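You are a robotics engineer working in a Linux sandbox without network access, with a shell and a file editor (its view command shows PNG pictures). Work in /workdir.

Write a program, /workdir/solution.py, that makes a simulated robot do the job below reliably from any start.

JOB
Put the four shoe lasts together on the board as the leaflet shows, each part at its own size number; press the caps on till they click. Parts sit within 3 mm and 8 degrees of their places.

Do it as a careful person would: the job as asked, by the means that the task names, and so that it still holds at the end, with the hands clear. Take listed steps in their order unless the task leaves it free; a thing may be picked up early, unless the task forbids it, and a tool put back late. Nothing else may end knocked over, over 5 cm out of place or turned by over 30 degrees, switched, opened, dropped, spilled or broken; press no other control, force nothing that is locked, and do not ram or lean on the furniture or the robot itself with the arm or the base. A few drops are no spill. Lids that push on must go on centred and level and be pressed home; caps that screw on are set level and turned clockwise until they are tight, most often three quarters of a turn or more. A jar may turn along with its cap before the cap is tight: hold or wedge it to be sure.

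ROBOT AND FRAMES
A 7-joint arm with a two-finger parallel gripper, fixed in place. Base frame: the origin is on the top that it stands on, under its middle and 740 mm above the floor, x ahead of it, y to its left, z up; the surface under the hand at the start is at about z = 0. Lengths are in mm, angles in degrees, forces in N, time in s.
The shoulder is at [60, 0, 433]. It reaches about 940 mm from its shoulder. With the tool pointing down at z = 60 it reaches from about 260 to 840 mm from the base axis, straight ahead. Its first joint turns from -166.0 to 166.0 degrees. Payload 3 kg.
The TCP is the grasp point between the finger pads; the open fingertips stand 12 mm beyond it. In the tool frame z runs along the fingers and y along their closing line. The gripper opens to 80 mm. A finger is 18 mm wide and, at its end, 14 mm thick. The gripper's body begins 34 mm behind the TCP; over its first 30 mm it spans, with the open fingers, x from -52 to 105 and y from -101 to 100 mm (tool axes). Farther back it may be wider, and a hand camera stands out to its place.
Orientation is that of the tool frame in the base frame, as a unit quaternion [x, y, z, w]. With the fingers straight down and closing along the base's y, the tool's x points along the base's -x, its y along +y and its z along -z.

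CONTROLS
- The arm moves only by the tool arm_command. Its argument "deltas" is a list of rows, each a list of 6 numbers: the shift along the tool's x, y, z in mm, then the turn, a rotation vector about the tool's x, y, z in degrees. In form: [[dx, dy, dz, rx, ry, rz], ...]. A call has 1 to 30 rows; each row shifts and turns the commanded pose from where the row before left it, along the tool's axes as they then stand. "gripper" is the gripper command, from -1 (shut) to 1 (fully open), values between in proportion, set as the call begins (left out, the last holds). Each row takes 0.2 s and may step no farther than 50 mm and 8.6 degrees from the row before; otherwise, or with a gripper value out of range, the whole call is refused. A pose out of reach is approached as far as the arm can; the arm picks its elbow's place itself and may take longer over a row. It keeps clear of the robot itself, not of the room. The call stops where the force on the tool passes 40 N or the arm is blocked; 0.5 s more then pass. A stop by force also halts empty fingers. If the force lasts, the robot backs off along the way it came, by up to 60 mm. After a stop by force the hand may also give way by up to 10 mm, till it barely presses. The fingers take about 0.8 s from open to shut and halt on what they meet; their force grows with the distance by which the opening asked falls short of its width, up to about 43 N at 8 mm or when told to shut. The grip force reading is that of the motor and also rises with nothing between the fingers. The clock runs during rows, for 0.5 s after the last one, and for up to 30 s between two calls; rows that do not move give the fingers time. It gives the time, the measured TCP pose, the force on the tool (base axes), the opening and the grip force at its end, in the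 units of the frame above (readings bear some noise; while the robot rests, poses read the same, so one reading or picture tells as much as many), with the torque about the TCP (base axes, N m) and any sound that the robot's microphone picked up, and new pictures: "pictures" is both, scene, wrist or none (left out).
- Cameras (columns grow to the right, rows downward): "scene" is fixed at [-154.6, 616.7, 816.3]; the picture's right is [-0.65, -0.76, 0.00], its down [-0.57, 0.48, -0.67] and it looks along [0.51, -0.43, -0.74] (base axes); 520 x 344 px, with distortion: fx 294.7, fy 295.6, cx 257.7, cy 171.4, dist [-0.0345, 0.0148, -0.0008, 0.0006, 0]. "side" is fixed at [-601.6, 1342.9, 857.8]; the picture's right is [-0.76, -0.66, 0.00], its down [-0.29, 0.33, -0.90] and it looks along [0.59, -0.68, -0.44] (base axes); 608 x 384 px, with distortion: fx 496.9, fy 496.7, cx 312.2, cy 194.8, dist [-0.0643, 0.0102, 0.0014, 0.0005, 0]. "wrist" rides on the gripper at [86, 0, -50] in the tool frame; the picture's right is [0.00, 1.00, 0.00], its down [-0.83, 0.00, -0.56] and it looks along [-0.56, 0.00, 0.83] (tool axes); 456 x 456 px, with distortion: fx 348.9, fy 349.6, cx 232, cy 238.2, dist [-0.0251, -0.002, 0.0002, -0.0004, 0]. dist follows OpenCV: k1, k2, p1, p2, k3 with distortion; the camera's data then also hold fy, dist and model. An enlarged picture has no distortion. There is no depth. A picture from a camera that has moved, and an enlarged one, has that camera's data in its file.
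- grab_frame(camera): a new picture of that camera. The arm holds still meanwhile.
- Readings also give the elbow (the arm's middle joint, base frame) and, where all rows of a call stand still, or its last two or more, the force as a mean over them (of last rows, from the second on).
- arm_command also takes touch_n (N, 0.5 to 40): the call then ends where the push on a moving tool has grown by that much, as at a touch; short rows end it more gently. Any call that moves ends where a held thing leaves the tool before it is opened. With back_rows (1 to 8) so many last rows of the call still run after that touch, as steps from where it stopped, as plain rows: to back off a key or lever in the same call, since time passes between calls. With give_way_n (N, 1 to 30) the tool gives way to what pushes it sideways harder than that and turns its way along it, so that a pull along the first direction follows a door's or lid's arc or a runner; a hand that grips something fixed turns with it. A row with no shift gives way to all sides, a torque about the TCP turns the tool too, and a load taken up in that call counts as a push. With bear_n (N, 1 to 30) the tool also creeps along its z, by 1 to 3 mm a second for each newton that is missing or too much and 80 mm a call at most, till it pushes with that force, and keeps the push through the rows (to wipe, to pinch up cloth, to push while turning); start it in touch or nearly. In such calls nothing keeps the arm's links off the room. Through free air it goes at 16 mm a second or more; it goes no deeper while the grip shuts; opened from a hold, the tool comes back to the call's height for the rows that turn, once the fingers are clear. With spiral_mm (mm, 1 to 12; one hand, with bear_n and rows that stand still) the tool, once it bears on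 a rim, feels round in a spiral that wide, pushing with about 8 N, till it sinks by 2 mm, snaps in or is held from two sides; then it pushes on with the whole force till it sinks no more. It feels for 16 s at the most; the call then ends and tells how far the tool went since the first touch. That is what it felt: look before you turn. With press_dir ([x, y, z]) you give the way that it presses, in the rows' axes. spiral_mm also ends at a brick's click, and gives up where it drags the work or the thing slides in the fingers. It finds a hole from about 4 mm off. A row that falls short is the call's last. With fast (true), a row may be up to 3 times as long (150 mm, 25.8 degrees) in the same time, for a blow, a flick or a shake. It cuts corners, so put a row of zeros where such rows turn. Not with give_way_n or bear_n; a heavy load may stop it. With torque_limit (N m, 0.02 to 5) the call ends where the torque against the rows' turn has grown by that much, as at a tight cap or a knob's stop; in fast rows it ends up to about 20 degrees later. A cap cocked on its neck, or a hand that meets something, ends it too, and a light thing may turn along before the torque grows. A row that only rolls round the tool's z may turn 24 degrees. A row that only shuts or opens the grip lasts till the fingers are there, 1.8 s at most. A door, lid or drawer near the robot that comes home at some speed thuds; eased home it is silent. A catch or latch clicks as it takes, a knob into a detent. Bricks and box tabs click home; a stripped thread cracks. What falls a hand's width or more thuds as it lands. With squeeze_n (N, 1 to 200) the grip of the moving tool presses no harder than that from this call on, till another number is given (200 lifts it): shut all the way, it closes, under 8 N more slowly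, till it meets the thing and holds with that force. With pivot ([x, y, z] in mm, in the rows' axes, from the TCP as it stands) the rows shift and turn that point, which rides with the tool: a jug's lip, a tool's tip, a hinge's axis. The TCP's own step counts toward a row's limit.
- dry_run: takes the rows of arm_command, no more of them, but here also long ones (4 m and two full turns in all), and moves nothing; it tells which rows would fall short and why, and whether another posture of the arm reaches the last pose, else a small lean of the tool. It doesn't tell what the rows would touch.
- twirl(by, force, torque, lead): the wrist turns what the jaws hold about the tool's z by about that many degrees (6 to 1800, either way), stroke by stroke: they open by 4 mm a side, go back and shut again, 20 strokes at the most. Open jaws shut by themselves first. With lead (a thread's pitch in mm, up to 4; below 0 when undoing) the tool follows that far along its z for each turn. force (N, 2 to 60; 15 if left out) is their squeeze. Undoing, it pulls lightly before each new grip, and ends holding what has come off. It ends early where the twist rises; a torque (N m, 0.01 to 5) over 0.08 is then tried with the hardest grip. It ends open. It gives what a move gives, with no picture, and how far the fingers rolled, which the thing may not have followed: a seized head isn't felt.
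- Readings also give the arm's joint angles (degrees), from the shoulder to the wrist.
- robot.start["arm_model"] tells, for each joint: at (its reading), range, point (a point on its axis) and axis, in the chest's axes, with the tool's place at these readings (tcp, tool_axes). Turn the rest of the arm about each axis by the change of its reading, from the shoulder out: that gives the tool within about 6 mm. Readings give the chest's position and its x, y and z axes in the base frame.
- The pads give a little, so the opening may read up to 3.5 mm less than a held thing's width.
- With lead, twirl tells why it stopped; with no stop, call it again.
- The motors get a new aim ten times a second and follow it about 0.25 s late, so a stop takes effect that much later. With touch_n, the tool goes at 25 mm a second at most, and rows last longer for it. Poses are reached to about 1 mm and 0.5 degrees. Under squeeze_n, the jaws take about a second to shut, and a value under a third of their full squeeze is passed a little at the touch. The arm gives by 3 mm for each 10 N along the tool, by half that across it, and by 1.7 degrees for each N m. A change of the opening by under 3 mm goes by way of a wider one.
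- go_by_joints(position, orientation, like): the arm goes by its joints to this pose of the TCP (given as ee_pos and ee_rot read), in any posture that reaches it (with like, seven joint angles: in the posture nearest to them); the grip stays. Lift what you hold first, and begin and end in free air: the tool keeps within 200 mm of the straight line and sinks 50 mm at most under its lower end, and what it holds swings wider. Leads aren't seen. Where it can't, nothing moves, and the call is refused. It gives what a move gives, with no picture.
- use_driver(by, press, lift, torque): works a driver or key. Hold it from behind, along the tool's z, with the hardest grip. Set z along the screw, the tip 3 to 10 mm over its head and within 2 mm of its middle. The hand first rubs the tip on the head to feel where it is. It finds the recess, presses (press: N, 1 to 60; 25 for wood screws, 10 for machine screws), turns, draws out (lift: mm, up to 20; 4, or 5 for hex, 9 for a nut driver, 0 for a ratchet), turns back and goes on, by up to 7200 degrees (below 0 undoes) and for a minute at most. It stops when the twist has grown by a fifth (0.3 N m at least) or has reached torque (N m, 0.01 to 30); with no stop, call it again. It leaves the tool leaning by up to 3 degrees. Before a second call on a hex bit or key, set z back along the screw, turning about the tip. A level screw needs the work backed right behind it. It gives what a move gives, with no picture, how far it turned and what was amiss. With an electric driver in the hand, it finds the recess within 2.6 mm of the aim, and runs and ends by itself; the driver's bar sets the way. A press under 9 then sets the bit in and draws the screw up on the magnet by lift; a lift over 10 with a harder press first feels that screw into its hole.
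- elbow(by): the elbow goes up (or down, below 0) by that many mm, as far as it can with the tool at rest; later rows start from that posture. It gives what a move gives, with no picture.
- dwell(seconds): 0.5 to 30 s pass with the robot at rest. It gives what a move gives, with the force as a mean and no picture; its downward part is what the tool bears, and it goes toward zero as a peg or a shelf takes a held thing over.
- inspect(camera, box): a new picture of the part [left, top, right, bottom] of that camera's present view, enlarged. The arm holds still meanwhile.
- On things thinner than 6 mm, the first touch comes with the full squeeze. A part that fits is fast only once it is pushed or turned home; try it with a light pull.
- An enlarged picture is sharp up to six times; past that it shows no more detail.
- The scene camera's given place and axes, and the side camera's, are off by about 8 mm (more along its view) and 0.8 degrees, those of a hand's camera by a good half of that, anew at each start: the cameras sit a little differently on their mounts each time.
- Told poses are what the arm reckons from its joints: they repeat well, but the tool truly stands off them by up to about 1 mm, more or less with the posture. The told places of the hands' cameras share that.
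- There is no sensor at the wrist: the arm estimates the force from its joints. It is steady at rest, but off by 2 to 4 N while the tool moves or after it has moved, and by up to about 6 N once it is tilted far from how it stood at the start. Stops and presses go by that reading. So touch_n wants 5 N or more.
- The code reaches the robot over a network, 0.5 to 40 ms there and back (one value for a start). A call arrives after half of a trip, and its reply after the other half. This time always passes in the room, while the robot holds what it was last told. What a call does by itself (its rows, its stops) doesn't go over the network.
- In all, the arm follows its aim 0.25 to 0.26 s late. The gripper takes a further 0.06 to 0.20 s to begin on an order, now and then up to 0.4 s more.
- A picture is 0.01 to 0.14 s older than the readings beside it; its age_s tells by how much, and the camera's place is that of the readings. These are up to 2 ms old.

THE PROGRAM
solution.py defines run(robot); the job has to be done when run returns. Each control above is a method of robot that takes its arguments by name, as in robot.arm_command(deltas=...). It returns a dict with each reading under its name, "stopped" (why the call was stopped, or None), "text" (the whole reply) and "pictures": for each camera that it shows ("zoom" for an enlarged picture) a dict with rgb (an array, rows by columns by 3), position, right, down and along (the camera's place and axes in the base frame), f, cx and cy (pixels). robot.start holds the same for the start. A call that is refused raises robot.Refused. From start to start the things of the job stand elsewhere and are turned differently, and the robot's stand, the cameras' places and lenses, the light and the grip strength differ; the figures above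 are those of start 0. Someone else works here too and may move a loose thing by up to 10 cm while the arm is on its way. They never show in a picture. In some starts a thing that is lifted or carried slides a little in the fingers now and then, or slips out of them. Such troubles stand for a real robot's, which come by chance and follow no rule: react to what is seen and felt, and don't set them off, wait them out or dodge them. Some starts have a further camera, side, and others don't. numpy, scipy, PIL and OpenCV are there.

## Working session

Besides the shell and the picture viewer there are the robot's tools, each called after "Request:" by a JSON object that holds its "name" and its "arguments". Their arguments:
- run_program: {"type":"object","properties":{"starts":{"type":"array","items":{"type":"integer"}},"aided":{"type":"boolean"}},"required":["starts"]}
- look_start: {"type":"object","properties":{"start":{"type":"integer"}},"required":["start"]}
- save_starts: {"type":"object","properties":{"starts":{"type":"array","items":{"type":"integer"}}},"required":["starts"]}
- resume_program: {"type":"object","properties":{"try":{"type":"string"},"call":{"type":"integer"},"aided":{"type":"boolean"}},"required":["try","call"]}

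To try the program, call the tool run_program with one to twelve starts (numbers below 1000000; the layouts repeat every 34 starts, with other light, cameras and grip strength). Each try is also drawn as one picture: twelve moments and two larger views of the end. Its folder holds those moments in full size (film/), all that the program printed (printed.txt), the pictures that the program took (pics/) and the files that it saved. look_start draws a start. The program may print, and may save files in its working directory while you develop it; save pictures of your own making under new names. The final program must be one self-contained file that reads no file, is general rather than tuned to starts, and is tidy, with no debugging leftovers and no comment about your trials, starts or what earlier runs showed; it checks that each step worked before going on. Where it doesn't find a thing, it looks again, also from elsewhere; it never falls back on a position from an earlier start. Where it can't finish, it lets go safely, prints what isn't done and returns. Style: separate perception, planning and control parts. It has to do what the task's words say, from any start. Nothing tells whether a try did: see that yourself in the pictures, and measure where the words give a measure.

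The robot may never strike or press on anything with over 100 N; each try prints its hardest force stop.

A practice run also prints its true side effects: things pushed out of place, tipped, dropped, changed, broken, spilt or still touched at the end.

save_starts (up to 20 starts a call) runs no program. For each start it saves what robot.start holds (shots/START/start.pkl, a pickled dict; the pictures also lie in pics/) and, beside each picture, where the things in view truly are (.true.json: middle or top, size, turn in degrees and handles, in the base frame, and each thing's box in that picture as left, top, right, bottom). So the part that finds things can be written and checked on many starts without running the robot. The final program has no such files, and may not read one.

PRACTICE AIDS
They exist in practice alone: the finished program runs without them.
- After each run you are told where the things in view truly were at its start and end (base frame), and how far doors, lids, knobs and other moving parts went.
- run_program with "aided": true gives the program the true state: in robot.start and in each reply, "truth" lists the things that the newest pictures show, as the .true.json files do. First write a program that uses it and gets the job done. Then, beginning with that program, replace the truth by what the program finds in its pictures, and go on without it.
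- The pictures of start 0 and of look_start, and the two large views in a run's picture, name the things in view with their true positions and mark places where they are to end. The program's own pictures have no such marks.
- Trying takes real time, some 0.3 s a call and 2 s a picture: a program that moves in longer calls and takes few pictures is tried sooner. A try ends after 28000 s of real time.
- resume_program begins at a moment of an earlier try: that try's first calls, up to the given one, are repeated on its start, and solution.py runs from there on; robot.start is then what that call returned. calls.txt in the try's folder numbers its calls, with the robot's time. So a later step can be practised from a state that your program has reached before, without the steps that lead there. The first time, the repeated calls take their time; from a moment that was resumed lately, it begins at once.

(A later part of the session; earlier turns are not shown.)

```bash
cd /workdir; wc -l dev/m*.py; cat dev/m0_head.py
```

```text
  285 dev/m0_head.py
  548 dev/m1_perc.py
  299 dev/m2_plan.py
  449 dev/m3_ctrl.py
   34 dev/m4_dev.py
   12 dev/mont.py
 1627 total
"""Put four shoe lasts together on their board: heels on the pegs, foreparts down the dovetails, caps on the pins.

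The file has four parts: geometry, perception, planning and control.
Lengths are in mm, angles in degrees, and poses are 4 x 4 matrices in the base frame unless named otherwise.
"""
import heapq
import itertools
from dataclasses import dataclass, field
from functools import lru_cache

import cv2
import numpy as np
from scipy import ndimage
from scipy.interpolate import PchipInterpolator
from scipy.optimize import least_squares, linear_sum_assignment
from scipy.spatial import ConvexHull, KDTree
from scipy.spatial.transform import Rotation

# ======================================================================================================================
# Geometry
#
# The frame of a last lies in its sole, in the middle of the joint, with x toward the toe. The board's frame is that of
# a last in the middle of the board. The frame of a cap lies in the middle of its open end.
# ======================================================================================================================

HEEL, FOREPART, CAP, SEAT = "heel", "forepart", "cap", "seat"
SIZES = (21, 23, 25, 27)
LANE_Y = {21: -138.0, 23: -46.0, 25: 46.0, 27: 138.0}
BOARD_TOP = 14.0
BOARD_BOX = np.array([[-87.0, -189.0, -BOARD_TOP], [147.0, 189.0, 0.0]])
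PEG_BOX = np.array([[-8.0, -4.0, 0.0], [8.0, 4.0, 20.0]])
LABEL_BOX = np.array([[115.0, -25.0, 0.0], [142.0, 25.0, 0.0]])
BOLT_BOX, BOLTS = np.array([[-6.0, -6.0, 0.0], [6.0, 6.0, 4.0]]), [(x, y) for x in (-75, 135) for y in (-177, 177)]
TENON_BOX = np.array([[-9.0, -7.0, 4.0], [0.0, 7.0, 42.0]])
SLOT_BOX = np.array([[-9.5, -8.0, -1.0], [0.5, 8.0, 65.0]])
CAP_RADIUS, CAP_HEIGHT, SEAT_RADIUS, PIN_HEIGHT = 10.0, 11.0, 7.0, 5.0
LEAFLET_WIDTH, LEAFLET_HEIGHT, LEAFLET_LEAN, LEAFLET_DEPTH = 420.0, 265.0, 150.0, 193.0
SHOULDER = np.array([60.0, 0.0, 433.0])
UPPER_ARM, FOREARM, ELBOW_OFFSET, WRIST_OFFSET, HAND_LENGTH = 316.0, 384.0, 82.5, 88.0, 207.0
JOINT_RANGE = np.array([[-164, 164], [-99, 99], [-164, 164], [6, 174], [-164, 164], [-33, 179], [-209, 119]], float)
STAND_BOX = np.array([[-200.0, -135.0, 70.0], [140.0, 215.0, 100.0]])
POST_BOX = np.array([[-190.0, 145.0, 100.0], [-140.0, 195.0, 800.0]])
TRUNK_BOX = np.array([[0.0, -60.0, 100.0], [120.0, 60.0, 480.0]])

# The profile of the smallest last from heel (0) to toe (1). Each section is the upper half of a superellipse.
JOINT = 0.4
PROFILE = np.array([
    # along, width, middle, top, sole, exponent
    [0.00, 0.100, 0.00, 31.3, 0.00, 2.60],
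    [0.01, 0.243, 0.00, 40.7, 0.00, 2.60],
    [0.03, 0.421, 0.00, 48.1, 0.00, 2.60],
    [0.06, 0.559, 0.00, 52.8, 0.00, 2.60],
    [0.10, 0.654, 0.00, 54.6, 0.00, 2.60],
    [0.15, 0.722, 0.00, 54.9, 0.00, 2.60],
    [0.20, 0.752, 0.00, 54.6, 0.00, 2.60],
    [0.25, 0.766, 0.00, 54.3, 0.00, 2.62],
    [0.30, 0.774, 0.00, 53.6, 0.00, 2.66],
    [0.35, 0.782, 0.00, 52.5, 0.00, 2.75],
    [0.40, 0.797, 0.00, 51.0, 0.00, 2.87],
    [0.45, 0.829, 0.00, 47.5, 0.00, 3.00],
    [0.50, 0.871, 0.00, 41.6, 0.00, 3.12],
    [0.55, 0.914, -0.07, 36.4, 0.00, 3.20],
    [0.60, 0.949, -0.30, 32.1, 0.00, 3.20],
    [0.65, 0.979, -0.66, 28.1, 0.00, 3.20],
    [0.70, 0.991, -1.10, 25.1, 0.00, 3.20],
    [0.75, 0.978, -1.75, 22.7, 0.00, 3.20],
    [0.80, 0.939, -2.50, 20.9, 0.00, 3.20],
    [0.85, 0.877, -3.38, 19.5, 0.20, 3.20],
    [0.90, 0.762, -4.30, 18.1, 1.56, 3.20],
    [0.94, 0.616, -5.28, 16.5, 3.62, 3.20],
    [0.97, 0.454, -6.10, 14.7, 5.19, 3.20],
    [0.99, 0.266, -6.60, 11.5, 6.38, 3.20],
    [1.00, 0.100, -6.80, 9.0, 8.00, 3.20]])


def pose(position=(0.0, 0.0, 0.0), rotation=None):
    matrix = np.eye(4)
    matrix[:3, 3] = position
    if rotation is not None:
        matrix[:3, :3] = rotation
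    return matrix


def shift(x=0.0, y=0.0, z=0.0):
    return pose((x, y, z))


def turn(x=0.0, y=0.0, z=0.0):
    """The pose that turns by this rotation vector."""
    return pose(rotation=Rotation.from_rotvec([x, y, z], degrees=True).as_matrix())


def inverse(frame):
    return pose(-frame[:3, :3].T @ frame[:3, 3], frame[:3, :3].T)


def carry(frame, points):
    """Points given in a frame, as seen from outside it."""
    return np.asarray(points, float) @ frame[:3, :3].T + frame[:3, 3]


def difference(first, second):
    """Shift and rotation vector that lead from the first pose to the second, in the first one's axes."""
    step = inverse(first) @ second
    return np.r_[step[:3, 3], Rotation.from_matrix(step[:3, :3]).as_rotvec(degrees=True)]


def stepped(frame, step):
    return frame @ shift(*step[:3]) @ turn(*step[3:])


def heading(vector):
    return np.degrees(np.arctan2(vector[1], vector[0]))


def wrapped(angle):
    return (angle + 180.0) % 360.0 - 180.0


def unit(vectors):
    return vectors / (np.linalg.norm(vectors, axis=-1, keepdims=True) + 1e-12)


def corners(box):
    return np.array(list(itertools.product(*np.transpose(box))))


def box_points(box, spacing):
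    counts = np.ceil(np.ptp(box, axis=0) / spacing).astype(int) + 1
    return np.array(list(itertools.product(*(np.linspace(*ends, n) for ends, n in zip(box.T, counts)))))


def box_distance(points, box):
    """Signed distance of points from a box that is given by its lowest and highest corner."""
    outside = np.maximum(box[0] - points, points - box[1])
    return np.linalg.norm(np.maximum(outside, 0.0), axis=-1) + np.minimum(outside.max(axis=-1), 0.0)


def last_length(size):
    return size * 20.0 / 3.0


def last_width(size):
    return 50.1 + 1.5 * (size - 21)


def joint_height(size):
    return 51.0 + 1.45 * (size - 21)


def peg_x(size):
    return -0.24 * last_length(size)


def seat_height(size):
    """Height over the sole of the disc on which the cap sits."""
    return 55.4 + 1.5 * (size - 21)


def last_profile(size, along):
    """x, half width, middle line, top, sole and the section's exponent at these shares of a last's length."""
    width, middle, top, sole, exponent = PchipInterpolator(PROFILE[:, 0], PROFILE[:, 1:])(along).T
    rise = joint_height(size) / joint_height(21)
    return (along - JOINT) * last_length(size), width * last_width(size) / 2, middle, top * rise, sole * rise, exponent


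class Shape:
    """A body lofted through convex rings, with boxes where fittings hide its surface."""

    def __init__(self, rings, fittings=()):
        self.rings, self.fittings = rings, fittings
        self.points = np.vstack([rings[::2, ::3].reshape(-1, 3), rings[-1, ::3]] + [corners(box) for box in fittings])
        self.box = np.array([self.points.min(axis=0), self.points.max(axis=0)])
        self.centre = (rings.min(axis=(0, 1)) + rings.max(axis=(0, 1))) / 2
        ends = np.broadcast_to(rings[[0, -1]].mean(axis=1, keepdims=True), (2,) + rings.shape[1:])
        grid = np.concatenate([ends[:1], rings, ends[1:]])
        beside = np.roll(grid, -1, axis=1)
        faces = unit(np.cross(beside[:-1] - grid[1:], beside[1:] - grid[:-1]))
        self.edges = np.concatenate([(grid + beside)[1:-1], (grid[:-1] + grid[1:])[1:-1]]).reshape(-1, 3) / 2
        self.one_side = np.concatenate([faces[:-1], faces[1:-1]]).reshape(-1, 3)
        self.other_side = np.concatenate([faces[1:], np.roll(faces, 1, axis=1)[1:-1]]).reshape(-1, 3)

    def contour(self, eye):
        """Points where the surface turns away from the eye, and its normals there."""
        rays = self.edges - eye
        one, other = (rays * self.one_side).sum(1), (rays * self.other_side).sum(1)
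        found = one * other < 0
        share = (one[found] / (one - other)[found])[:, None]
        return self.edges[found], unit((1 - share) * self.one_side[found] + share * self.other_side[found])


@lru_cache(maxsize=None)
def shape_of(kind, size):
    if kind in (CAP, SEAT):
        angle = np.radians(np.arange(0, 360, 7.5))
        circle = np.c_[np.cos(angle), np.sin(angle), 0 * angle]
        radius, levels = (CAP_RADIUS, np.linspace(0, CAP_HEIGHT, 7)) if kind == CAP else (SEAT_RADIUS, (-1.0, 0.0))
        return Shape(np.array([radius * circle + [0, 0, z] for z in levels]))
    if kind == HEEL:
        along = np.r_[0, 0.005, 0.01, 0.02, 0.03, 0.045, np.linspace(0.06, JOINT, 18)]
        pin = np.array([[-7.0, -7.0, -3.0], [7.0, 7.0, PIN_HEIGHT]]) + [peg_x(size), 0, seat_height(size)]
        fittings = (pin,)
    else:
        along = np.r_[np.linspace(JOINT, 0.94, 28), 0.955, 0.97, 0.98, 0.99, 0.995, 1]
        fittings = (TENON_BOX,)
    x, half, middle, top, sole, exponent = (column[:, None] for column in last_profile(size, along))
    angle = np.linspace(0, np.pi, 41)
    radius = (np.abs(np.cos(angle)) ** exponent + np.abs(np.sin(angle)) ** exponent) ** (-1 / exponent)
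    across = np.hstack([radius * np.cos(angle), np.linspace(-1, 1, 18)[1:-1] + 0 * x])
    up = np.hstack([radius * np.sin(angle), np.zeros(16) + 0 * x])
    return Shape(np.stack([x + 0 * up, middle + half * across, sole + (top - sole) * up], axis=-1), fittings)


@dataclass(eq=False)
class Thing:
    kind: str
    size: int
    pose: np.ndarray = None
    last_seen: np.ndarray = None
    placed: bool = False
    failures: float = 0.0
    tried: list = field(default_factory=list)

    @property
    def shape(self):
        return shape_of(self.kind, self.size)

    @property
    def centre(self):
        return carry(self.pose, self.shape.centre)

    def __str__(self):
        return f"{self.kind} {self.size}"


def finger_boxes(opening):
    """The two fingers in the tool frame: for each the tip and the shank."""
    half = opening / 2
    left = [np.array([[-9.0, half, -8.0], [9.0, half + 14, 12.0]]),
            np.array([[-10.5, half, -34.0], [10.5, half + 25, -8.0]])]
    return left + [np.sort(box * [1, -1, 1], axis=0) for box in left]



def arm_frames(joints):
    """Poses of the forearm's end, of the link that bears the hand, and of the tool."""
    q1, q2, q3, q4, q5, q6, q7 = joints
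    elbow = shift(*SHOULDER) @ turn(z=q1) @ turn(y=q2) @ turn(z=q3) @ shift(ELBOW_OFFSET, 0, UPPER_ARM) @ turn(y=q4)
    forearm = elbow @ shift(-ELBOW_OFFSET, 0, FOREARM) @ turn(z=q5)
    wrist = forearm @ turn(y=q6) @ shift(-WRIST_OFFSET, 0, HAND_LENGTH)
    return forearm, wrist, wrist @ turn(z=q7)


def tool_of(joints):
    return arm_frames(joints)[-1]


def angle_about(axis, first, second):
    return np.arctan2((np.cross(first, second) * axis).sum(axis=-1), (first * second).sum(axis=-1))


def postures(tool):
    """Joint angles that give this pose: two rows for each angle of the last joint, with NaN where there are none."""
    q7 = np.tile(np.radians(np.arange(*JOINT_RANGE[6], 1.5)), 2)[:, None]
    branch = np.repeat([1, -1], len(q7) // 2)[:, None]
    along, inward = tool[:3, 2], np.cos(q7) * tool[:3, 0] - np.sin(q7) * tool[:3, 1]
    reach = tool[:3, 3] - HAND_LENGTH * along + WRIST_OFFSET * inward - SHOULDER
    upper, lower = np.hypot(UPPER_ARM, ELBOW_OFFSET), np.hypot(FOREARM, ELBOW_OFFSET)
    with np.errstate(invalid="ignore"):
        q4 = np.arccos(((reach ** 2).sum(axis=1, keepdims=True) - upper ** 2 - lower ** 2) / (2 * upper * lower))
        q4 += np.arctan2(ELBOW_OFFSET, UPPER_ARM) + np.arctan2(ELBOW_OFFSET, FOREARM)
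        ahead = UPPER_ARM * np.cos(q4) + ELBOW_OFFSET * np.sin(q4) + FOREARM
        aside = ELBOW_OFFSET * (np.cos(q4) - 1) - UPPER_ARM * np.sin(q4)
        down, out = reach @ along[:, None], -(reach * inward).sum(axis=1, keepdims=True)
        q6 = np.arctan2(out, down) - branch * np.arccos(ahead / np.hypot(out, down))
    forearm = np.cos(q6) * along - np.sin(q6) * inward
    normal = (reach - ahead * forearm) / aside
    hinge, upper_arm = np.cross(forearm, normal), np.cos(q4) * forearm - np.sin(q4) * normal
    forward = np.sign(np.cross(upper_arm, hinge)[:, 2])
    q1 = np.arctan2(forward * upper_arm[:, 1], forward * upper_arm[:, 0])
    q2 = forward * np.arccos(np.clip(upper_arm[:, 2], -1, 1))
    q3 = angle_about(upper_arm, np.c_[-np.sin(q1), np.cos(q1), 0 * q1], hinge)
    q5 = angle_about(forearm, hinge, np.cross(along, inward))
    middle = JOINT_RANGE.mean(axis=1)
    return middle + wrapped(np.degrees(np.c_[q1, q2, q3, q4, q5, q6, q7]) - middle)
```

```bash
cd /workdir; cat dev/m1_perc.py
```

```text
# ======================================================================================================================
# Perception
#
# Everything is measured with the wrist camera, by laying the known shapes over its pictures.
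# ======================================================================================================================

TOLD_MOUNT = pose((86.5, 0.0, -51.25), [[0, -0.8266, -0.5628], [1, 0, 0], [0, -0.5628, 0.8266]])
RESTING = np.array([30.0, 30.0, 1e-3, 1e-3, 1e-3, 30.0])


class View:
    """One picture of the wrist camera, with the fingers where they stood."""

    def __init__(self, picture, opening):
        self.raw = picture["rgb"].astype(np.float32)
        self.focal = np.array([picture["f"], picture.get("fy", picture["f"])])
        self.middle = np.array([picture["cx"], picture["cy"]]) - 0.5
        self.distortion = np.array(picture.get("dist", np.zeros(5)), float)
        axes = Rotation.from_matrix(np.transpose([picture["right"], picture["down"], picture["along"]]))
        self.told = pose(picture["position"], axes.as_matrix())
        self.tool = self.told @ inverse(TOLD_MOUNT)
        self.fingers = [(self.tool, box) for box in finger_boxes(opening)]
        self.calibrate(np.zeros(6))
        self.balance(np.ones(3))

    def calibrate(self, mount_error):
        self.camera = stepped(self.told, mount_error)
        self.eye = self.camera[:3, 3]

    def balance(self, gains):
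        self.rgb = self.raw * gains.astype(np.float32)
        self.green = greenness(cv2.GaussianBlur(self.rgb, (0, 0), 0.7)) > 0.5

    def _distort(self, flat):
        k1, k2, p1, p2, _ = self.distortion
        x, y = flat[..., 0], flat[..., 1]
        square = x * x + y * y
        radial = 1 + k1 * square + k2 * square ** 2
        return np.stack([x * radial + 2 * p1 * x * y + p2 * (square + 2 * x * x),
                         y * radial + 2 * p2 * x * y + p1 * (square + 2 * y * y)], axis=-1)

    def project(self, points):
        local = (points - self.eye) @ self.camera[:3, :3]
        flat = np.clip(local[..., :2] / np.maximum(local[..., 2:], 1e-3), -1.5, 1.5)
        return self.middle + self.focal * self._distort(flat)

    def rays(self, pixels):
        flat = wanted = (pixels - self.middle) / self.focal
        for _ in range(4):
            flat = flat + wanted - self._distort(flat)
        return unit(np.concatenate([flat, np.ones_like(flat[..., :1])], axis=-1)) @ self.camera[:3, :3].T

    def on_level(self, pixels, height):
        rays = self.rays(pixels)
        return self.eye + rays * (height - self.eye[2]) / np.minimum(rays[..., 2:], -1e-3)

    def inside(self, pixels, border=3):
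        return ((pixels >= border) & (pixels <= np.array(self.raw.shape[1::-1]) - 1 - border)).all(axis=-1)

    def sample(self, pixels, image=None):
        """Colours at a grid of pixel positions."""
        grid = pixels.astype(np.float32)
        return cv2.remap(self.rgb if image is None else image, grid[..., 0], grid[..., 1], cv2.INTER_LINEAR,
                         borderMode=cv2.BORDER_REPLICATE)

    def shows(self, points, blinds=()):
        """Which points are in the picture, with neither a finger nor one of these (pose, box) pairs in the way."""
        seen = self.inside(self.project(points))
        for frame, box in list(blinds) + self.fingers:
            start, ends = carry(inverse(frame), self.eye), carry(inverse(frame), points)
            crossings = (box[:, None] + [[[-1.5]], [[1.5]]] - start) / (ends - start + 1e-9)
            seen &= crossings.min(axis=0).max(axis=1) > np.minimum(crossings.max(axis=0).min(axis=1), 1.0)
        return seen

    def cover(self, point_sets, grow=0):
        """Mask of the pixels within the convex hull of any of these sets of points."""
        mask = np.zeros(self.green.shape, np.uint8)
        for pixels in point_sets:
            cv2.fillConvexPoly(mask, cv2.convexHull(np.round(pixels * 8).astype(np.int32)), 1, shift=3)
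        return (cv2.dilate(mask, np.ones((2 * grow + 1,) * 2)) if grow else mask) > 0

    def silhouette(self, shape, frame, grow=0):
        rings = self.project(carry(frame, np.concatenate([shape.rings[:-1:2], shape.rings[-1:]])))
        return self.cover(np.concatenate([rings[:-1], rings[1:]], axis=1), grow)

    def clutter(self, things):
        """Mask of the pixels at which these things are expected."""
        mask = np.zeros(self.green.shape, bool)
        for thing in things:
            if self.inside(self.project(carry(thing.pose, thing.shape.points))).any():
                mask |= self.silhouette(thing.shape, thing.pose, 3)
                mask |= self.box_mask([(thing.pose, box) for box in thing.shape.fittings], 2)
        return mask

    def marked(self, pixels, mask):
        return self.sample(pixels[None], mask.astype(np.uint8))[0] > 0

    def box_mask(self, boxes, grow=0):
        """Mask of these (pose, box) pairs, as far as they lie in front of the camera."""
        grids = [carry(frame, box_points(box, 40)) for frame, box in boxes]
        grids = [grid[unit(grid - self.eye) @ self.camera[:3, 2] > 0.55] for grid in grids]
        return self.cover([self.project(grid) for grid in grids if len(grid)], grow)


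# ---- Colours: each gives about 1 for its colour and 0 for others -----------------------------------------------------

def greenness(rgb):
    red, green, blue = np.moveaxis(rgb, -1, 0)
    return np.clip(np.minimum((green - red) / 0.35, (green - blue) / 0.7) / (green + 6), 0, 1)


def woodness(rgb):
    red, green, blue = np.moveaxis(rgb, -1, 0)
    return ((green > 0.7 * red) & (green < 0.92 * red) & (blue > 0.28 * red) & (blue < 0.75 * red)) * 1.0


def redness(rgb):
    red, green, blue = np.moveaxis(rgb, -1, 0)
    return np.clip((red - 1.5 * np.maximum(green, blue)) / (red + 10) / 0.4, 0, 1)


def yellowness(rgb):
    red, green, blue = np.moveaxis(rgb, -1, 0)
    strength = np.clip((np.minimum(red, green) - 1.8 * blue) / (green + 10) / 0.5, 0, 1)
    return strength * ((green > 0.6 * red) & (green < 1.05 * red))


def blueness(rgb):
    red, green, blue = np.moveaxis(rgb, -1, 0)
    return np.clip((blue - np.maximum(1.2 * red, green)) / (blue + 10) / 0.4, 0, 1)


CAP_COLOUR = {21: redness, 23: yellowness, 25: blueness}


def grey_gains(views):
    """Gains of the three channels that turn the grey of the room neutral."""
    colours = np.vstack([view.raw[::4, ::4].reshape(-1, 3) for view in views])
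    grey = (np.ptp(colours, axis=1) < 0.3 * colours.max(axis=1)) & (colours.min(axis=1) > 50)
    tint = np.median(colours[grey] / colours[grey].mean(axis=1, keepdims=True), axis=0)
    return 1 / tint


# ---- The board and the camera's mount --------------------------------------------------------------------------------

@lru_cache(maxsize=None)
def board_outlines():
    """Points and normals of the four outlines that are printed on the board."""
    points, normals = [], []
    along = (1 - np.cos(np.linspace(0.2, np.pi - 0.2, 60))) / 2
    for size in SIZES:
        x, half, middle, *_ = last_profile(size, along)
        for side in (-1, 1):
            line = np.c_[x, LANE_Y[size] + middle + side * half, 0 * x]
            points.append(line)
            normals.append(unit(np.cross([0, 0, 1], np.gradient(line, axis=0))))
    return np.vstack(points), np.vstack(normals)


def board_pose(x, y, yaw):
    return shift(x, y, BOARD_TOP) @ turn(z=yaw)


def rough_board(views):
    """The patch of light wood that has the board's size, with the toes toward the robot; None if there is none."""
    step = 3.0
    axis = np.arange(-800, 800, step)
    ground = np.stack(np.broadcast_arrays(axis[None], axis[:, None], BOARD_TOP), axis=-1)
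    votes = np.zeros(ground.shape[:2])
    for view in views:
        pixels = view.project(ground)
        seen = view.inside(pixels) & (view.sample(pixels, view.box_mask(view.fingers, 12).astype(np.uint8)) == 0)
        votes += seen * (woodness(view.sample(pixels)) - 0.4)
    wood = ndimage.binary_opening(ndimage.binary_fill_holes(ndimage.binary_closing(votes > 0)), iterations=5)
    best, least = None, 60.0
    for patch in cv2.findContours(wood.astype(np.uint8), cv2.RETR_EXTERNAL, cv2.CHAIN_APPROX_SIMPLE)[0]:
        middle, sides, angle = cv2.minAreaRect(patch)
        misfit = np.abs(np.sort(sides) * step - np.ptp(BOARD_BOX, axis=0)[:2]).sum()
        if misfit < least:
            middle = axis[0] + step * np.array(middle)
            yaw = angle + 90 * (sides[0] > sides[1])
            yaw += 180 * (abs(wrapped(yaw - heading(-middle))) > 90)
            best, least = board_pose(*middle, yaw) @ shift(x=-BOARD_BOX[:, 0].mean()), misfit
    return best


def trace_outlines(view, board, reach, hidden=None):
    """Look for the printed lines within reach (mm) of their places: which points were found, and at which pixels."""
    points, normals = board_outlines()
    world = carry(board, points)
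    pixels = view.project(world)
    across = view.project(world + normals @ board[:3, :3].T) - pixels
    scale = np.linalg.norm(across, axis=1, keepdims=True) + 1e-6
    flank = 8
    stride = np.maximum(0.25 / scale, 0.15)
    steps = np.arange(-1, 1.01, 1 / (np.ceil(reach / stride.min()) + flank)) * (np.ceil(reach / stride.min()) + flank)
    scan = pixels[:, None] + steps[:, None] * (stride * across)[:, None]
    colours = ndimage.gaussian_filter1d(view.sample(scan), 1.5, axis=1)
    light = colours[..., 0]
    before, middle, after = light[:, :-2 * flank], light[:, flank:-flank], light[:, 2 * flank:]
    wood = woodness(colours)
    depth = ((before + after) / 2 - middle - 0.3 * np.abs(before - after)) / (before + after + 1) * 2
    depth *= wood[:, :-2 * flank] * wood[:, 2 * flank:] * (np.abs(steps[flank:-flank] * stride) <= reach)
    rows, peak = np.arange(len(points)), np.clip(depth.argmax(axis=1), 1, depth.shape[1] - 2)
    left, top, right = (depth[rows, peak + k] for k in (-1, 0, 1))
    found = (top > 0.05) & (left > 0) & (right > 0) & view.shows(world)
    if hidden is not None:
        found &= ~view.marked(pixels, hidden)
    offset = steps[peak + flank] + np.clip((right - left) / (2 * (2 * top - left - right) + 1e-9), -1, 1)
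    return np.flatnonzero(found), (pixels + offset[:, None] * stride * across)[found]


def outline_errors(view, board, trace):
    points, normals = (array[trace[0]] for array in board_outlines())
    return ((carry(inverse(board), view.on_level(trace[1], BOARD_TOP)) - points) * normals).sum(axis=1)


def fit_board_and_mount(views, board, mount_error):
    """The board's pose and the error of the camera's mount that make all views agree, and how many points do."""
    values = np.r_[board[:2, 3], heading(board[:, 0]), mount_error]

    def errors(trial, traces, scale):
        for view in views:
            view.calibrate(trial[3:])
        found = [outline_errors(view, board_pose(*trial[:3]), trace) for view, trace in zip(views, traces)]
        return np.r_[scale * np.arcsinh(np.concatenate(found) / scale), trial[3:] * [0.4, 0.4, 0.4, 6, 6, 6]]

    for reach in (12, 6, 3, 2):
        traces = [trace_outlines(view, board_pose(*values[:3]), reach) for view in views]
        values = least_squares(errors, values, args=(traces, reach / 4), max_nfev=12).x
        agreeing = int((np.abs(errors(values, traces, 1.0)) < 0.7).sum())
    return board_pose(*values[:3]), values[3:], agreeing


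def board_in_view(view, board, hidden=None):
    """The board's pose as this one picture has it, which takes out the arm's small errors at that place."""
    start = np.r_[board[:2, 3], heading(board[:, 0])]
    values = start
    for reach in (3, 1.5):
        trace = trace_outlines(view, board_pose(*values), reach, hidden)
        values = least_squares(
            lambda trial: np.r_[outline_errors(view, board_pose(*trial), trace), (trial - start) * [0.4, 0.4, 3.0]],
            values, loss="soft_l1", f_scale=0.2, max_nfev=10).x
    return board_pose(*values)


# ---- The leaflet -----------------------------------------------------------------------------------------------------

def leaflet_points(across, up):
    """Points of the leaning sheet in the leaflet's frame (foot of the sheet, x toward the reader), from shares."""
    return np.stack(np.broadcast_arrays(-LEAFLET_LEAN * up, LEAFLET_WIDTH * across, LEAFLET_HEIGHT * up), axis=-1)


def find_leaflet(views, board):
    """The pose behind the board at which the sheet's edges part white paper from what lies around it."""
    spread, rise = np.linspace(-0.47, 0.47, 24), np.linspace(0.02, 0.6, 12)
    inner, outer = (np.vstack([leaflet_points(spread, 0.015 * side), leaflet_points(0.5 - 0.01 * side, rise),
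                               leaflet_points(0.01 * side - 0.5, rise)]) for side in (1, -1))
    papers = [view.rgb.min(axis=2) for view in views]

    def contrast(grid):
        frames = np.array([board @ shift(x, y, -BOARD_TOP) @ turn(z=yaw) for x, y, yaw in grid])
        total = np.zeros(len(frames))
        for view, paper in zip(views, papers):
            pixels = [view.project(np.einsum("fij,pj->fpi", frames[:, :3, :3], points) + frames[:, None, :3, 3])
                      for points in (inner, outer)]
            ratio = np.log((view.sample(pixels[0], paper) + 5) / (view.sample(pixels[1], paper) + 5))
            total += (np.clip(ratio, -0.4, 0.4) * view.inside(pixels[0]) * view.inside(pixels[1])).sum(axis=1)
        return frames[total.argmax()], grid[total.argmax()]

    _, rough = contrast(np.array(list(itertools.product(range(-220, -94, 5), range(-150, 151, 6), range(-10, 11, 2)))))
    return contrast(rough + np.array(list(itertools.product(range(-6, 7, 2), range(-8, 9, 2), np.arange(-2, 2.1, 0.5)))))[0]


# ---- Parts and caps --------------------------------------------------------------------------------------------------

@dataclass
class Match:
    """A pose laid over pictures: the share of the visible outline that lies on an edge, and the share in sight."""
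    pose: np.ndarray
    support: float = 0.0
    in_sight: float = 0.0


def scan_edges(view, pixels, normals, reach, colour):
    """Offsets (px) along the normals at which the colour ends (None: at which any changes); NaN if out of reach."""
    steps = np.arange(-np.ceil(reach) - 4, np.ceil(reach) + 4.1, 0.5)
    scan = pixels[:, None] + steps[:, None] * normals[:, None]
    colours = view.sample(scan)
    smooth = ndimage.uniform_filter1d(colours, 3, axis=1)
    if colour:
        fall = colour(smooth[:, 4:-12]) - colour(smooth[:, 12:-4])
    else:
        fall = np.tanh(np.linalg.norm(np.log((smooth[:, 5:-11] + 12) / (smooth[:, 11:-5] + 12)), axis=2) / 0.5)
    fall *= view.inside(scan[:, 4:-12], 0) & view.inside(scan[:, 12:-4], 0)
    best = (fall * (1 - 0.3 * np.abs(steps[8:-8]) / reach)).argmax(axis=1)
    rows = np.arange(len(pixels))
    window = colours[rows[:, None], best[:, None] + np.arange(17)]
    within, beyond = window[:, :4].mean(axis=1, keepdims=True), window[:, -4:].mean(axis=1, keepdims=True)
    contrast = ((within - beyond) ** 2).sum(axis=2)
    mixture = ((window[:, 3:-3] - beyond) * (within - beyond)).sum(axis=2) / (contrast + 1e-6)
    offsets = steps[best + 8] + (np.clip(mixture, -0.2, 1.2).sum(axis=1) - 5.5) / 2
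    return np.where((fall[rows, best] > 0.35) & (contrast[:, 0] > 8 ** 2), offsets, np.nan)


def measure_outline(view, thing, frame, reach, hidden):
    """Points and normals of the thing's visible outline, how far (mm) out of each the picture has it, and its share."""
    shape = thing.shape
    local, normals = shape.contour(carry(inverse(frame), view.eye))
    points, normals = carry(frame, local), normals @ frame[:3, :3].T
    pixels = view.project(points)
    outward = unit(view.project(points + 0.1 * normals) - pixels)
    kept = ~(view.marked(pixels + 2.5 * outward, view.silhouette(shape, frame)) & view.inside(pixels))
    spaced = np.zeros(len(points), bool)
    spaced[np.unique(np.round(points / 1.5), axis=0, return_index=True)[1]] = True
    if thing.kind == HEEL:
        kept &= box_distance(local, SLOT_BOX) > 0
    total = (kept & spaced).sum()
    kept &= spaced & view.shows(points, [(frame, box) for box in shape.fittings]) & ~view.marked(pixels, hidden)
    points, normals, pixels, outward = points[kept], normals[kept], pixels[kept], outward[kept]
    if len(points) < 5:
        return np.zeros((0, 3)), np.zeros((0, 3)), np.zeros(0), 0.0
    distance = np.linalg.norm(points - view.eye, axis=1)
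    reach = max(1.5, reach * view.focal[0] / distance.mean())
    offsets = scan_edges(view, pixels, outward, reach, colour_of(thing))
    gaps = (view.rays(pixels + offsets[:, None] * outward) * normals).sum(axis=1) * distance
    return points, normals, gaps, len(points) / total


def colour_of(thing):
    if thing.kind == SEAT:
        return lambda rgb: 1 - greenness(rgb)
    return CAP_COLOUR.get(thing.size) if thing.kind == CAP else greenness


def fit_pose(views, thing, frame, slack=RESTING, axes=None, reaches=(6, 3, 1.5, 1.5), hidden=None):
    """Move a pose onto the edges in the pictures. slack: how far it may go along and about the given axes."""
    axes = np.eye(3) if axes is None else axes
    hidden = hidden or [np.zeros_like(view.green) for view in views]
    moved, match = np.zeros(6), Match(frame)
    for reach in reaches:
        centre = carry(frame, thing.shape.centre)
        found = [measure_outline(view, thing, frame, reach, mask) for view, mask in zip(views, hidden)]
        points, normals, gaps = (np.concatenate([one[k] for one in found]) for k in range(3))
        pixel = np.concatenate([np.linalg.norm(one[0] - view.eye, axis=1) / view.focal[0]
                                for one, view in zip(found, views)])
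        valid = np.isfinite(gaps)
        if valid.sum() < 8:
            return Match(frame, 0.0, max(one[3] for one in found))
        slopes = np.c_[normals @ axes, np.radians(np.cross(points - centre, normals) @ axes)][valid]
        gaps, noise, step = gaps[valid], 0.25 + 0.35 * pixel[valid], np.zeros(6)
        for tolerance in (reach, reach / 2, reach / 4, reach / 4):
            weights = 0.1 / (noise ** 2 * (1 + (gaps - slopes @ step) ** 2 / (noise ** 2 + tolerance ** 2)) ** 2)
            step = np.linalg.solve(slopes.T * weights @ slopes + np.diag(1 / slack ** 2),
                                   slopes.T * weights @ gaps - moved / slack ** 2)
        moved += step
        frame = shift(*(centre + axes @ step[:3])) @ turn(*(axes @ step[3:])) @ shift(*-centre) @ frame
        support = np.exp(-0.125 * ((gaps - slopes @ step) / noise) ** 2).sum() / len(valid)
        match = Match(frame, support, max(one[3] for one in found))
    return match


def blobs(mask, least):
    count, labels, stats, _ = cv2.connectedComponentsWithStats(mask.astype(np.uint8))
    return [labels == k for k in range(1, count) if stats[k, cv2.CC_STAT_AREA] >= least]


def blob_centre(blob):
    rows, columns = np.nonzero(blob)
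    return np.array([columns.mean(), rows.mean()])


def guess_poses(view, blob, thing, rests, count):
    """The poses on the ground whose silhouettes overlap the blob best."""
    target = blob_centre(blob)
    outline = cv2.convexHull(cv2.findNonZero(blob.astype(np.uint8))).astype(np.float32)
    area, middle = cv2.contourArea(outline), hull_centre(outline)
    guesses = []
    for rest, yaw in itertools.product(rests, range(0, 360, 15)):
        frame = turn(z=yaw) @ rest
        centre = carry(frame, thing.shape.centre)
        frame = shift(*(view.on_level(target, centre[2]) - centre)) @ frame
        hull = cv2.convexHull(view.project(carry(frame, thing.shape.rings[::2, ::4].reshape(-1, 3))).astype(np.float32))
        miss = middle - hull_centre(hull)
        common = cv2.intersectConvexConvex(outline, hull + miss.astype(np.float32))[0]
        frame = shift(*(view.on_level(target + miss, centre[2]) - view.on_level(target, centre[2]))) @ frame
        guesses.append((common / (area + cv2.contourArea(hull) - common), frame))
    return sorted(guesses, key=lambda guess: -guess[0])[:count]


def hull_centre(hull):
    moments = cv2.moments(hull)
    return np.array([moments["m10"], moments["m01"]]) / (moments["m00"] + 1e-9)


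@lru_cache(maxsize=None)
def resting_poses(kind, size):
    """The ways in which a thing can lie on the ground, the upright one first."""
    return [np.eye(4)]


def cap_mask(view, size):
    if size in CAP_COLOUR:
        return CAP_COLOUR[size](cv2.GaussianBlur(view.rgb, (0, 0), 0.7)) > 0.5
    paper = cv2.GaussianBlur(view.rgb.min(axis=2), (0, 0), 0.7)
    span = int(view.focal[0] * 4 * CAP_RADIUS / view.eye[2]) | 1
    ground = cv2.morphologyEx(paper, cv2.MORPH_OPEN, np.ones((span, span)))
    return (paper > 1.25 * cv2.blur(ground, (span, span)) + 8) & (paper > 0.75 * view.rgb.max(axis=2))


def slack_at_rest(thing):
    return RESTING * [1, 1, 1, 1, 1, 1e-4 if thing.kind in (CAP, SEAT) else 1]


class Scene:
    """What is known of the table: the board, the leaflet and the twelve things."""

    def __init__(self, board, leaflet):
        self.board, self.leaflet = board, leaflet
        self.things = [Thing(kind, size) for kind in (HEEL, FOREPART, CAP) for size in SIZES]
        self.table = carry(board, corners(BOARD_BOX))[:, :2]

    def thing(self, kind, size):
        return next(thing for thing in self.things if (thing.kind, thing.size) == (kind, size))

    def known(self, but=None):
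        return [thing for thing in self.things if thing.pose is not None and thing is not but]

    def missing(self):
        return [thing for thing in self.things if thing.pose is None]

    def lane(self, size):
        return self.board @ shift(y=LANE_Y[size])

    def note_table(self):
        """Wherever a thing lies, there is table."""
        self.table = np.vstack([self.table] + [thing.centre[:2] for thing in self.known()])

    def ground(self, point):
        """Height of the surface under a point."""
        on_board = box_distance(carry(inverse(self.board), point)[:2], BOARD_BOX[:, :2]) < 0
        return BOARD_TOP * on_board

    def pegs(self):
        return [self.lane(size) @ shift(x=peg_x(size)) for size in SIZES]

    def printed(self, view):
        """Mask of the leaflet, whose pictures look like the things."""
        sheet = leaflet_points(np.array([[-0.51], [0.51]]), np.linspace(0, 1.03, 9)).reshape(-1, 3)
        sheet = carry(self.leaflet, sheet)
        sheet = sheet[(sheet - view.eye) @ view.camera[:3, 2] > 20]
        return view.cover([view.project(sheet)] if len(sheet) else [])

    def fixtures(self, view):
        """Mask of what might pass for a cap: labels, pegs, bolts, and the robot's stand and fingers."""
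        boxes = [(self.lane(size), LABEL_BOX) for size in SIZES] + [(peg, PEG_BOX) for peg in self.pegs()]
        boxes += [(self.board @ shift(*bolt), BOLT_BOX) for bolt in BOLTS]
        boxes += [(np.eye(4), STAND_BOX), (np.eye(4), TRUNK_BOX)]
        return view.box_mask(boxes, 2) | view.box_mask(view.fingers, 6)

    def hidden(self, view, thing):
        """Mask of the pixels that tell nothing of this thing's outline."""
        if thing.kind in (CAP, SEAT):
            return np.zeros_like(view.green)
        return view.clutter(self.known(but=thing)) | self.printed(view)

    def match(self, views, thing, frame, **options):
        views = [view for view in views if view.inside(view.project(carry(frame, thing.shape.points))).any()]
        if not views:
            return Match(frame)
        options.setdefault("slack", slack_at_rest(thing))
        return fit_pose(views, thing, frame, hidden=[self.hidden(view, thing) for view in views], **options)

    def update(self, view):
        """Follow the loose things in a new picture, drop those that are gone, and look for the missing ones."""
        for thing in self.known():
            if thing.placed or view.shows(carry(thing.pose, thing.shape.points)).mean() < 0.6:
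                continue
            behind = [other for other in self.known(but=thing) if other.kind != CAP]
            if thing.kind == CAP and view.marked(view.project(thing.centre[None]), view.clutter(behind))[0]:
                continue
            match = self.match([view], thing, thing.pose)
            if match.in_sight > 0.45 and match.support > 0.5:
                thing.pose = match.pose
            elif match.in_sight > 0.45 and match.support < 0.35:
                thing.last_seen, thing.pose = thing.centre, None
        self.find_parts([view])
        self.find_caps([view])

    def find_parts(self, views):
        """Give poses to the missing heels and foreparts that these views show."""
        wanted = [thing for thing in self.missing() if thing.kind != CAP]
        leads = [(view, blob) for view in views for blob in blobs(self.strange_green(view), 120)] if wanted else []
        leads.sort(key=lambda lead: np.linalg.norm(blob_centre(lead[1]) - lead[0].middle))
        finds = []
        for view, blob in leads:
            if any((view.silhouette(thing.shape, match.pose) & blob).sum() > 0.5 * blob.sum()
                   for thing, match in (max(find.items(), key=lambda item: item[1].support) for find in finds)):
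                continue
            guesses = [(overlap, thing, frame) for thing in wanted
                       for overlap, frame in guess_poses(view, blob, thing, resting_poses(thing.kind, thing.size), 2)]
            guesses = sorted((guess for guess in guesses if guess[0] > 0.6), key=lambda guess: -guess[0])[:6]
            tried = [(self.match([view], thing, frame), thing) for _, thing, frame in guesses]
            if not tried:
                continue
            best, alike = max(tried, key=lambda one: one[0].support)
            if best.support < 0.5 or best.in_sight < 0.5:
                continue
            find = {thing: self.match(views, thing, best.pose @ shift(*(alike.shape.centre - thing.shape.centre)[:2]))
                    for thing in wanted if thing.kind == alike.kind}
            if max(match.support for match in find.values()) > 0.55:
                finds.append(find)
        support = np.array([[find[thing].support if thing in find else 0 for thing in wanted] for find in finds])
        for row, column in zip(*linear_sum_assignment(-support.reshape(len(finds), len(wanted)))):
            if support[row, column] > 0.55:
                wanted[column].pose = finds[row][wanted[column]].pose

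    def strange_green(self, view):
        return ndimage.binary_opening(view.green & ~self.printed(view) & ~view.clutter(self.known()), iterations=2)

    def cap_leads(self, view, size):
        """Poses of the blobs that have a cap's colour and size and lie on bare table or board."""
        taken = self.printed(view) | self.fixtures(view) | view.clutter(self.known())
        angle = np.radians(np.arange(0, 360, 15))
        around = 2 * CAP_RADIUS * np.c_[np.cos(angle), np.sin(angle), 0 * angle]
        for blob in blobs(ndimage.binary_fill_holes(ndimage.binary_closing(cap_mask(view, size) & ~taken)), 25):
            pixel = blob_centre(blob)
            height = self.ground(view.on_level(pixel, BOARD_TOP))
            point = view.on_level(pixel, height + 0.7 * CAP_HEIGHT)
            square_mm = (np.linalg.norm(point - view.eye) / view.focal[0]) ** 2
            circle = np.pi * cv2.minEnclosingCircle(cv2.findNonZero(blob.astype(np.uint8)))[1] ** 2
            ring = view.sample(view.project(point + around)[None])[0]
            bare = (np.ptp(ring, axis=1) < 0.18 * ring.max(axis=1) + 2) | (woodness(ring) > 0)
            even = np.abs(np.log((ring[:, 1] + 8) / (np.median(ring[:, 1]) + 8))) < 0.3
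            if 130 < blob.sum() * square_mm < 750 and blob.sum() > 0.5 * circle and (bare & even).mean() > 0.5:
                yield shift(*point[:2], height)

    def find_caps(self, views):
        """Give poses to the missing caps that these views show, each to the lead that most views agree on."""
        for cap in (thing for thing in self.missing() if thing.kind == CAP):
            leads = [(view, frame) for view in views for frame in self.cap_leads(view, cap.size)]
            best = 0.0
            for _, frame in leads:
                witnesses = [view for view, other in leads if np.linalg.norm(other[:3, 3] - frame[:3, 3]) < CAP_RADIUS]
                match = self.match(witnesses, cap, frame)
                if match.support > 0.4 and match.support * len(witnesses) > best:
                    cap.pose, best = match.pose, match.support * len(witnesses)
```

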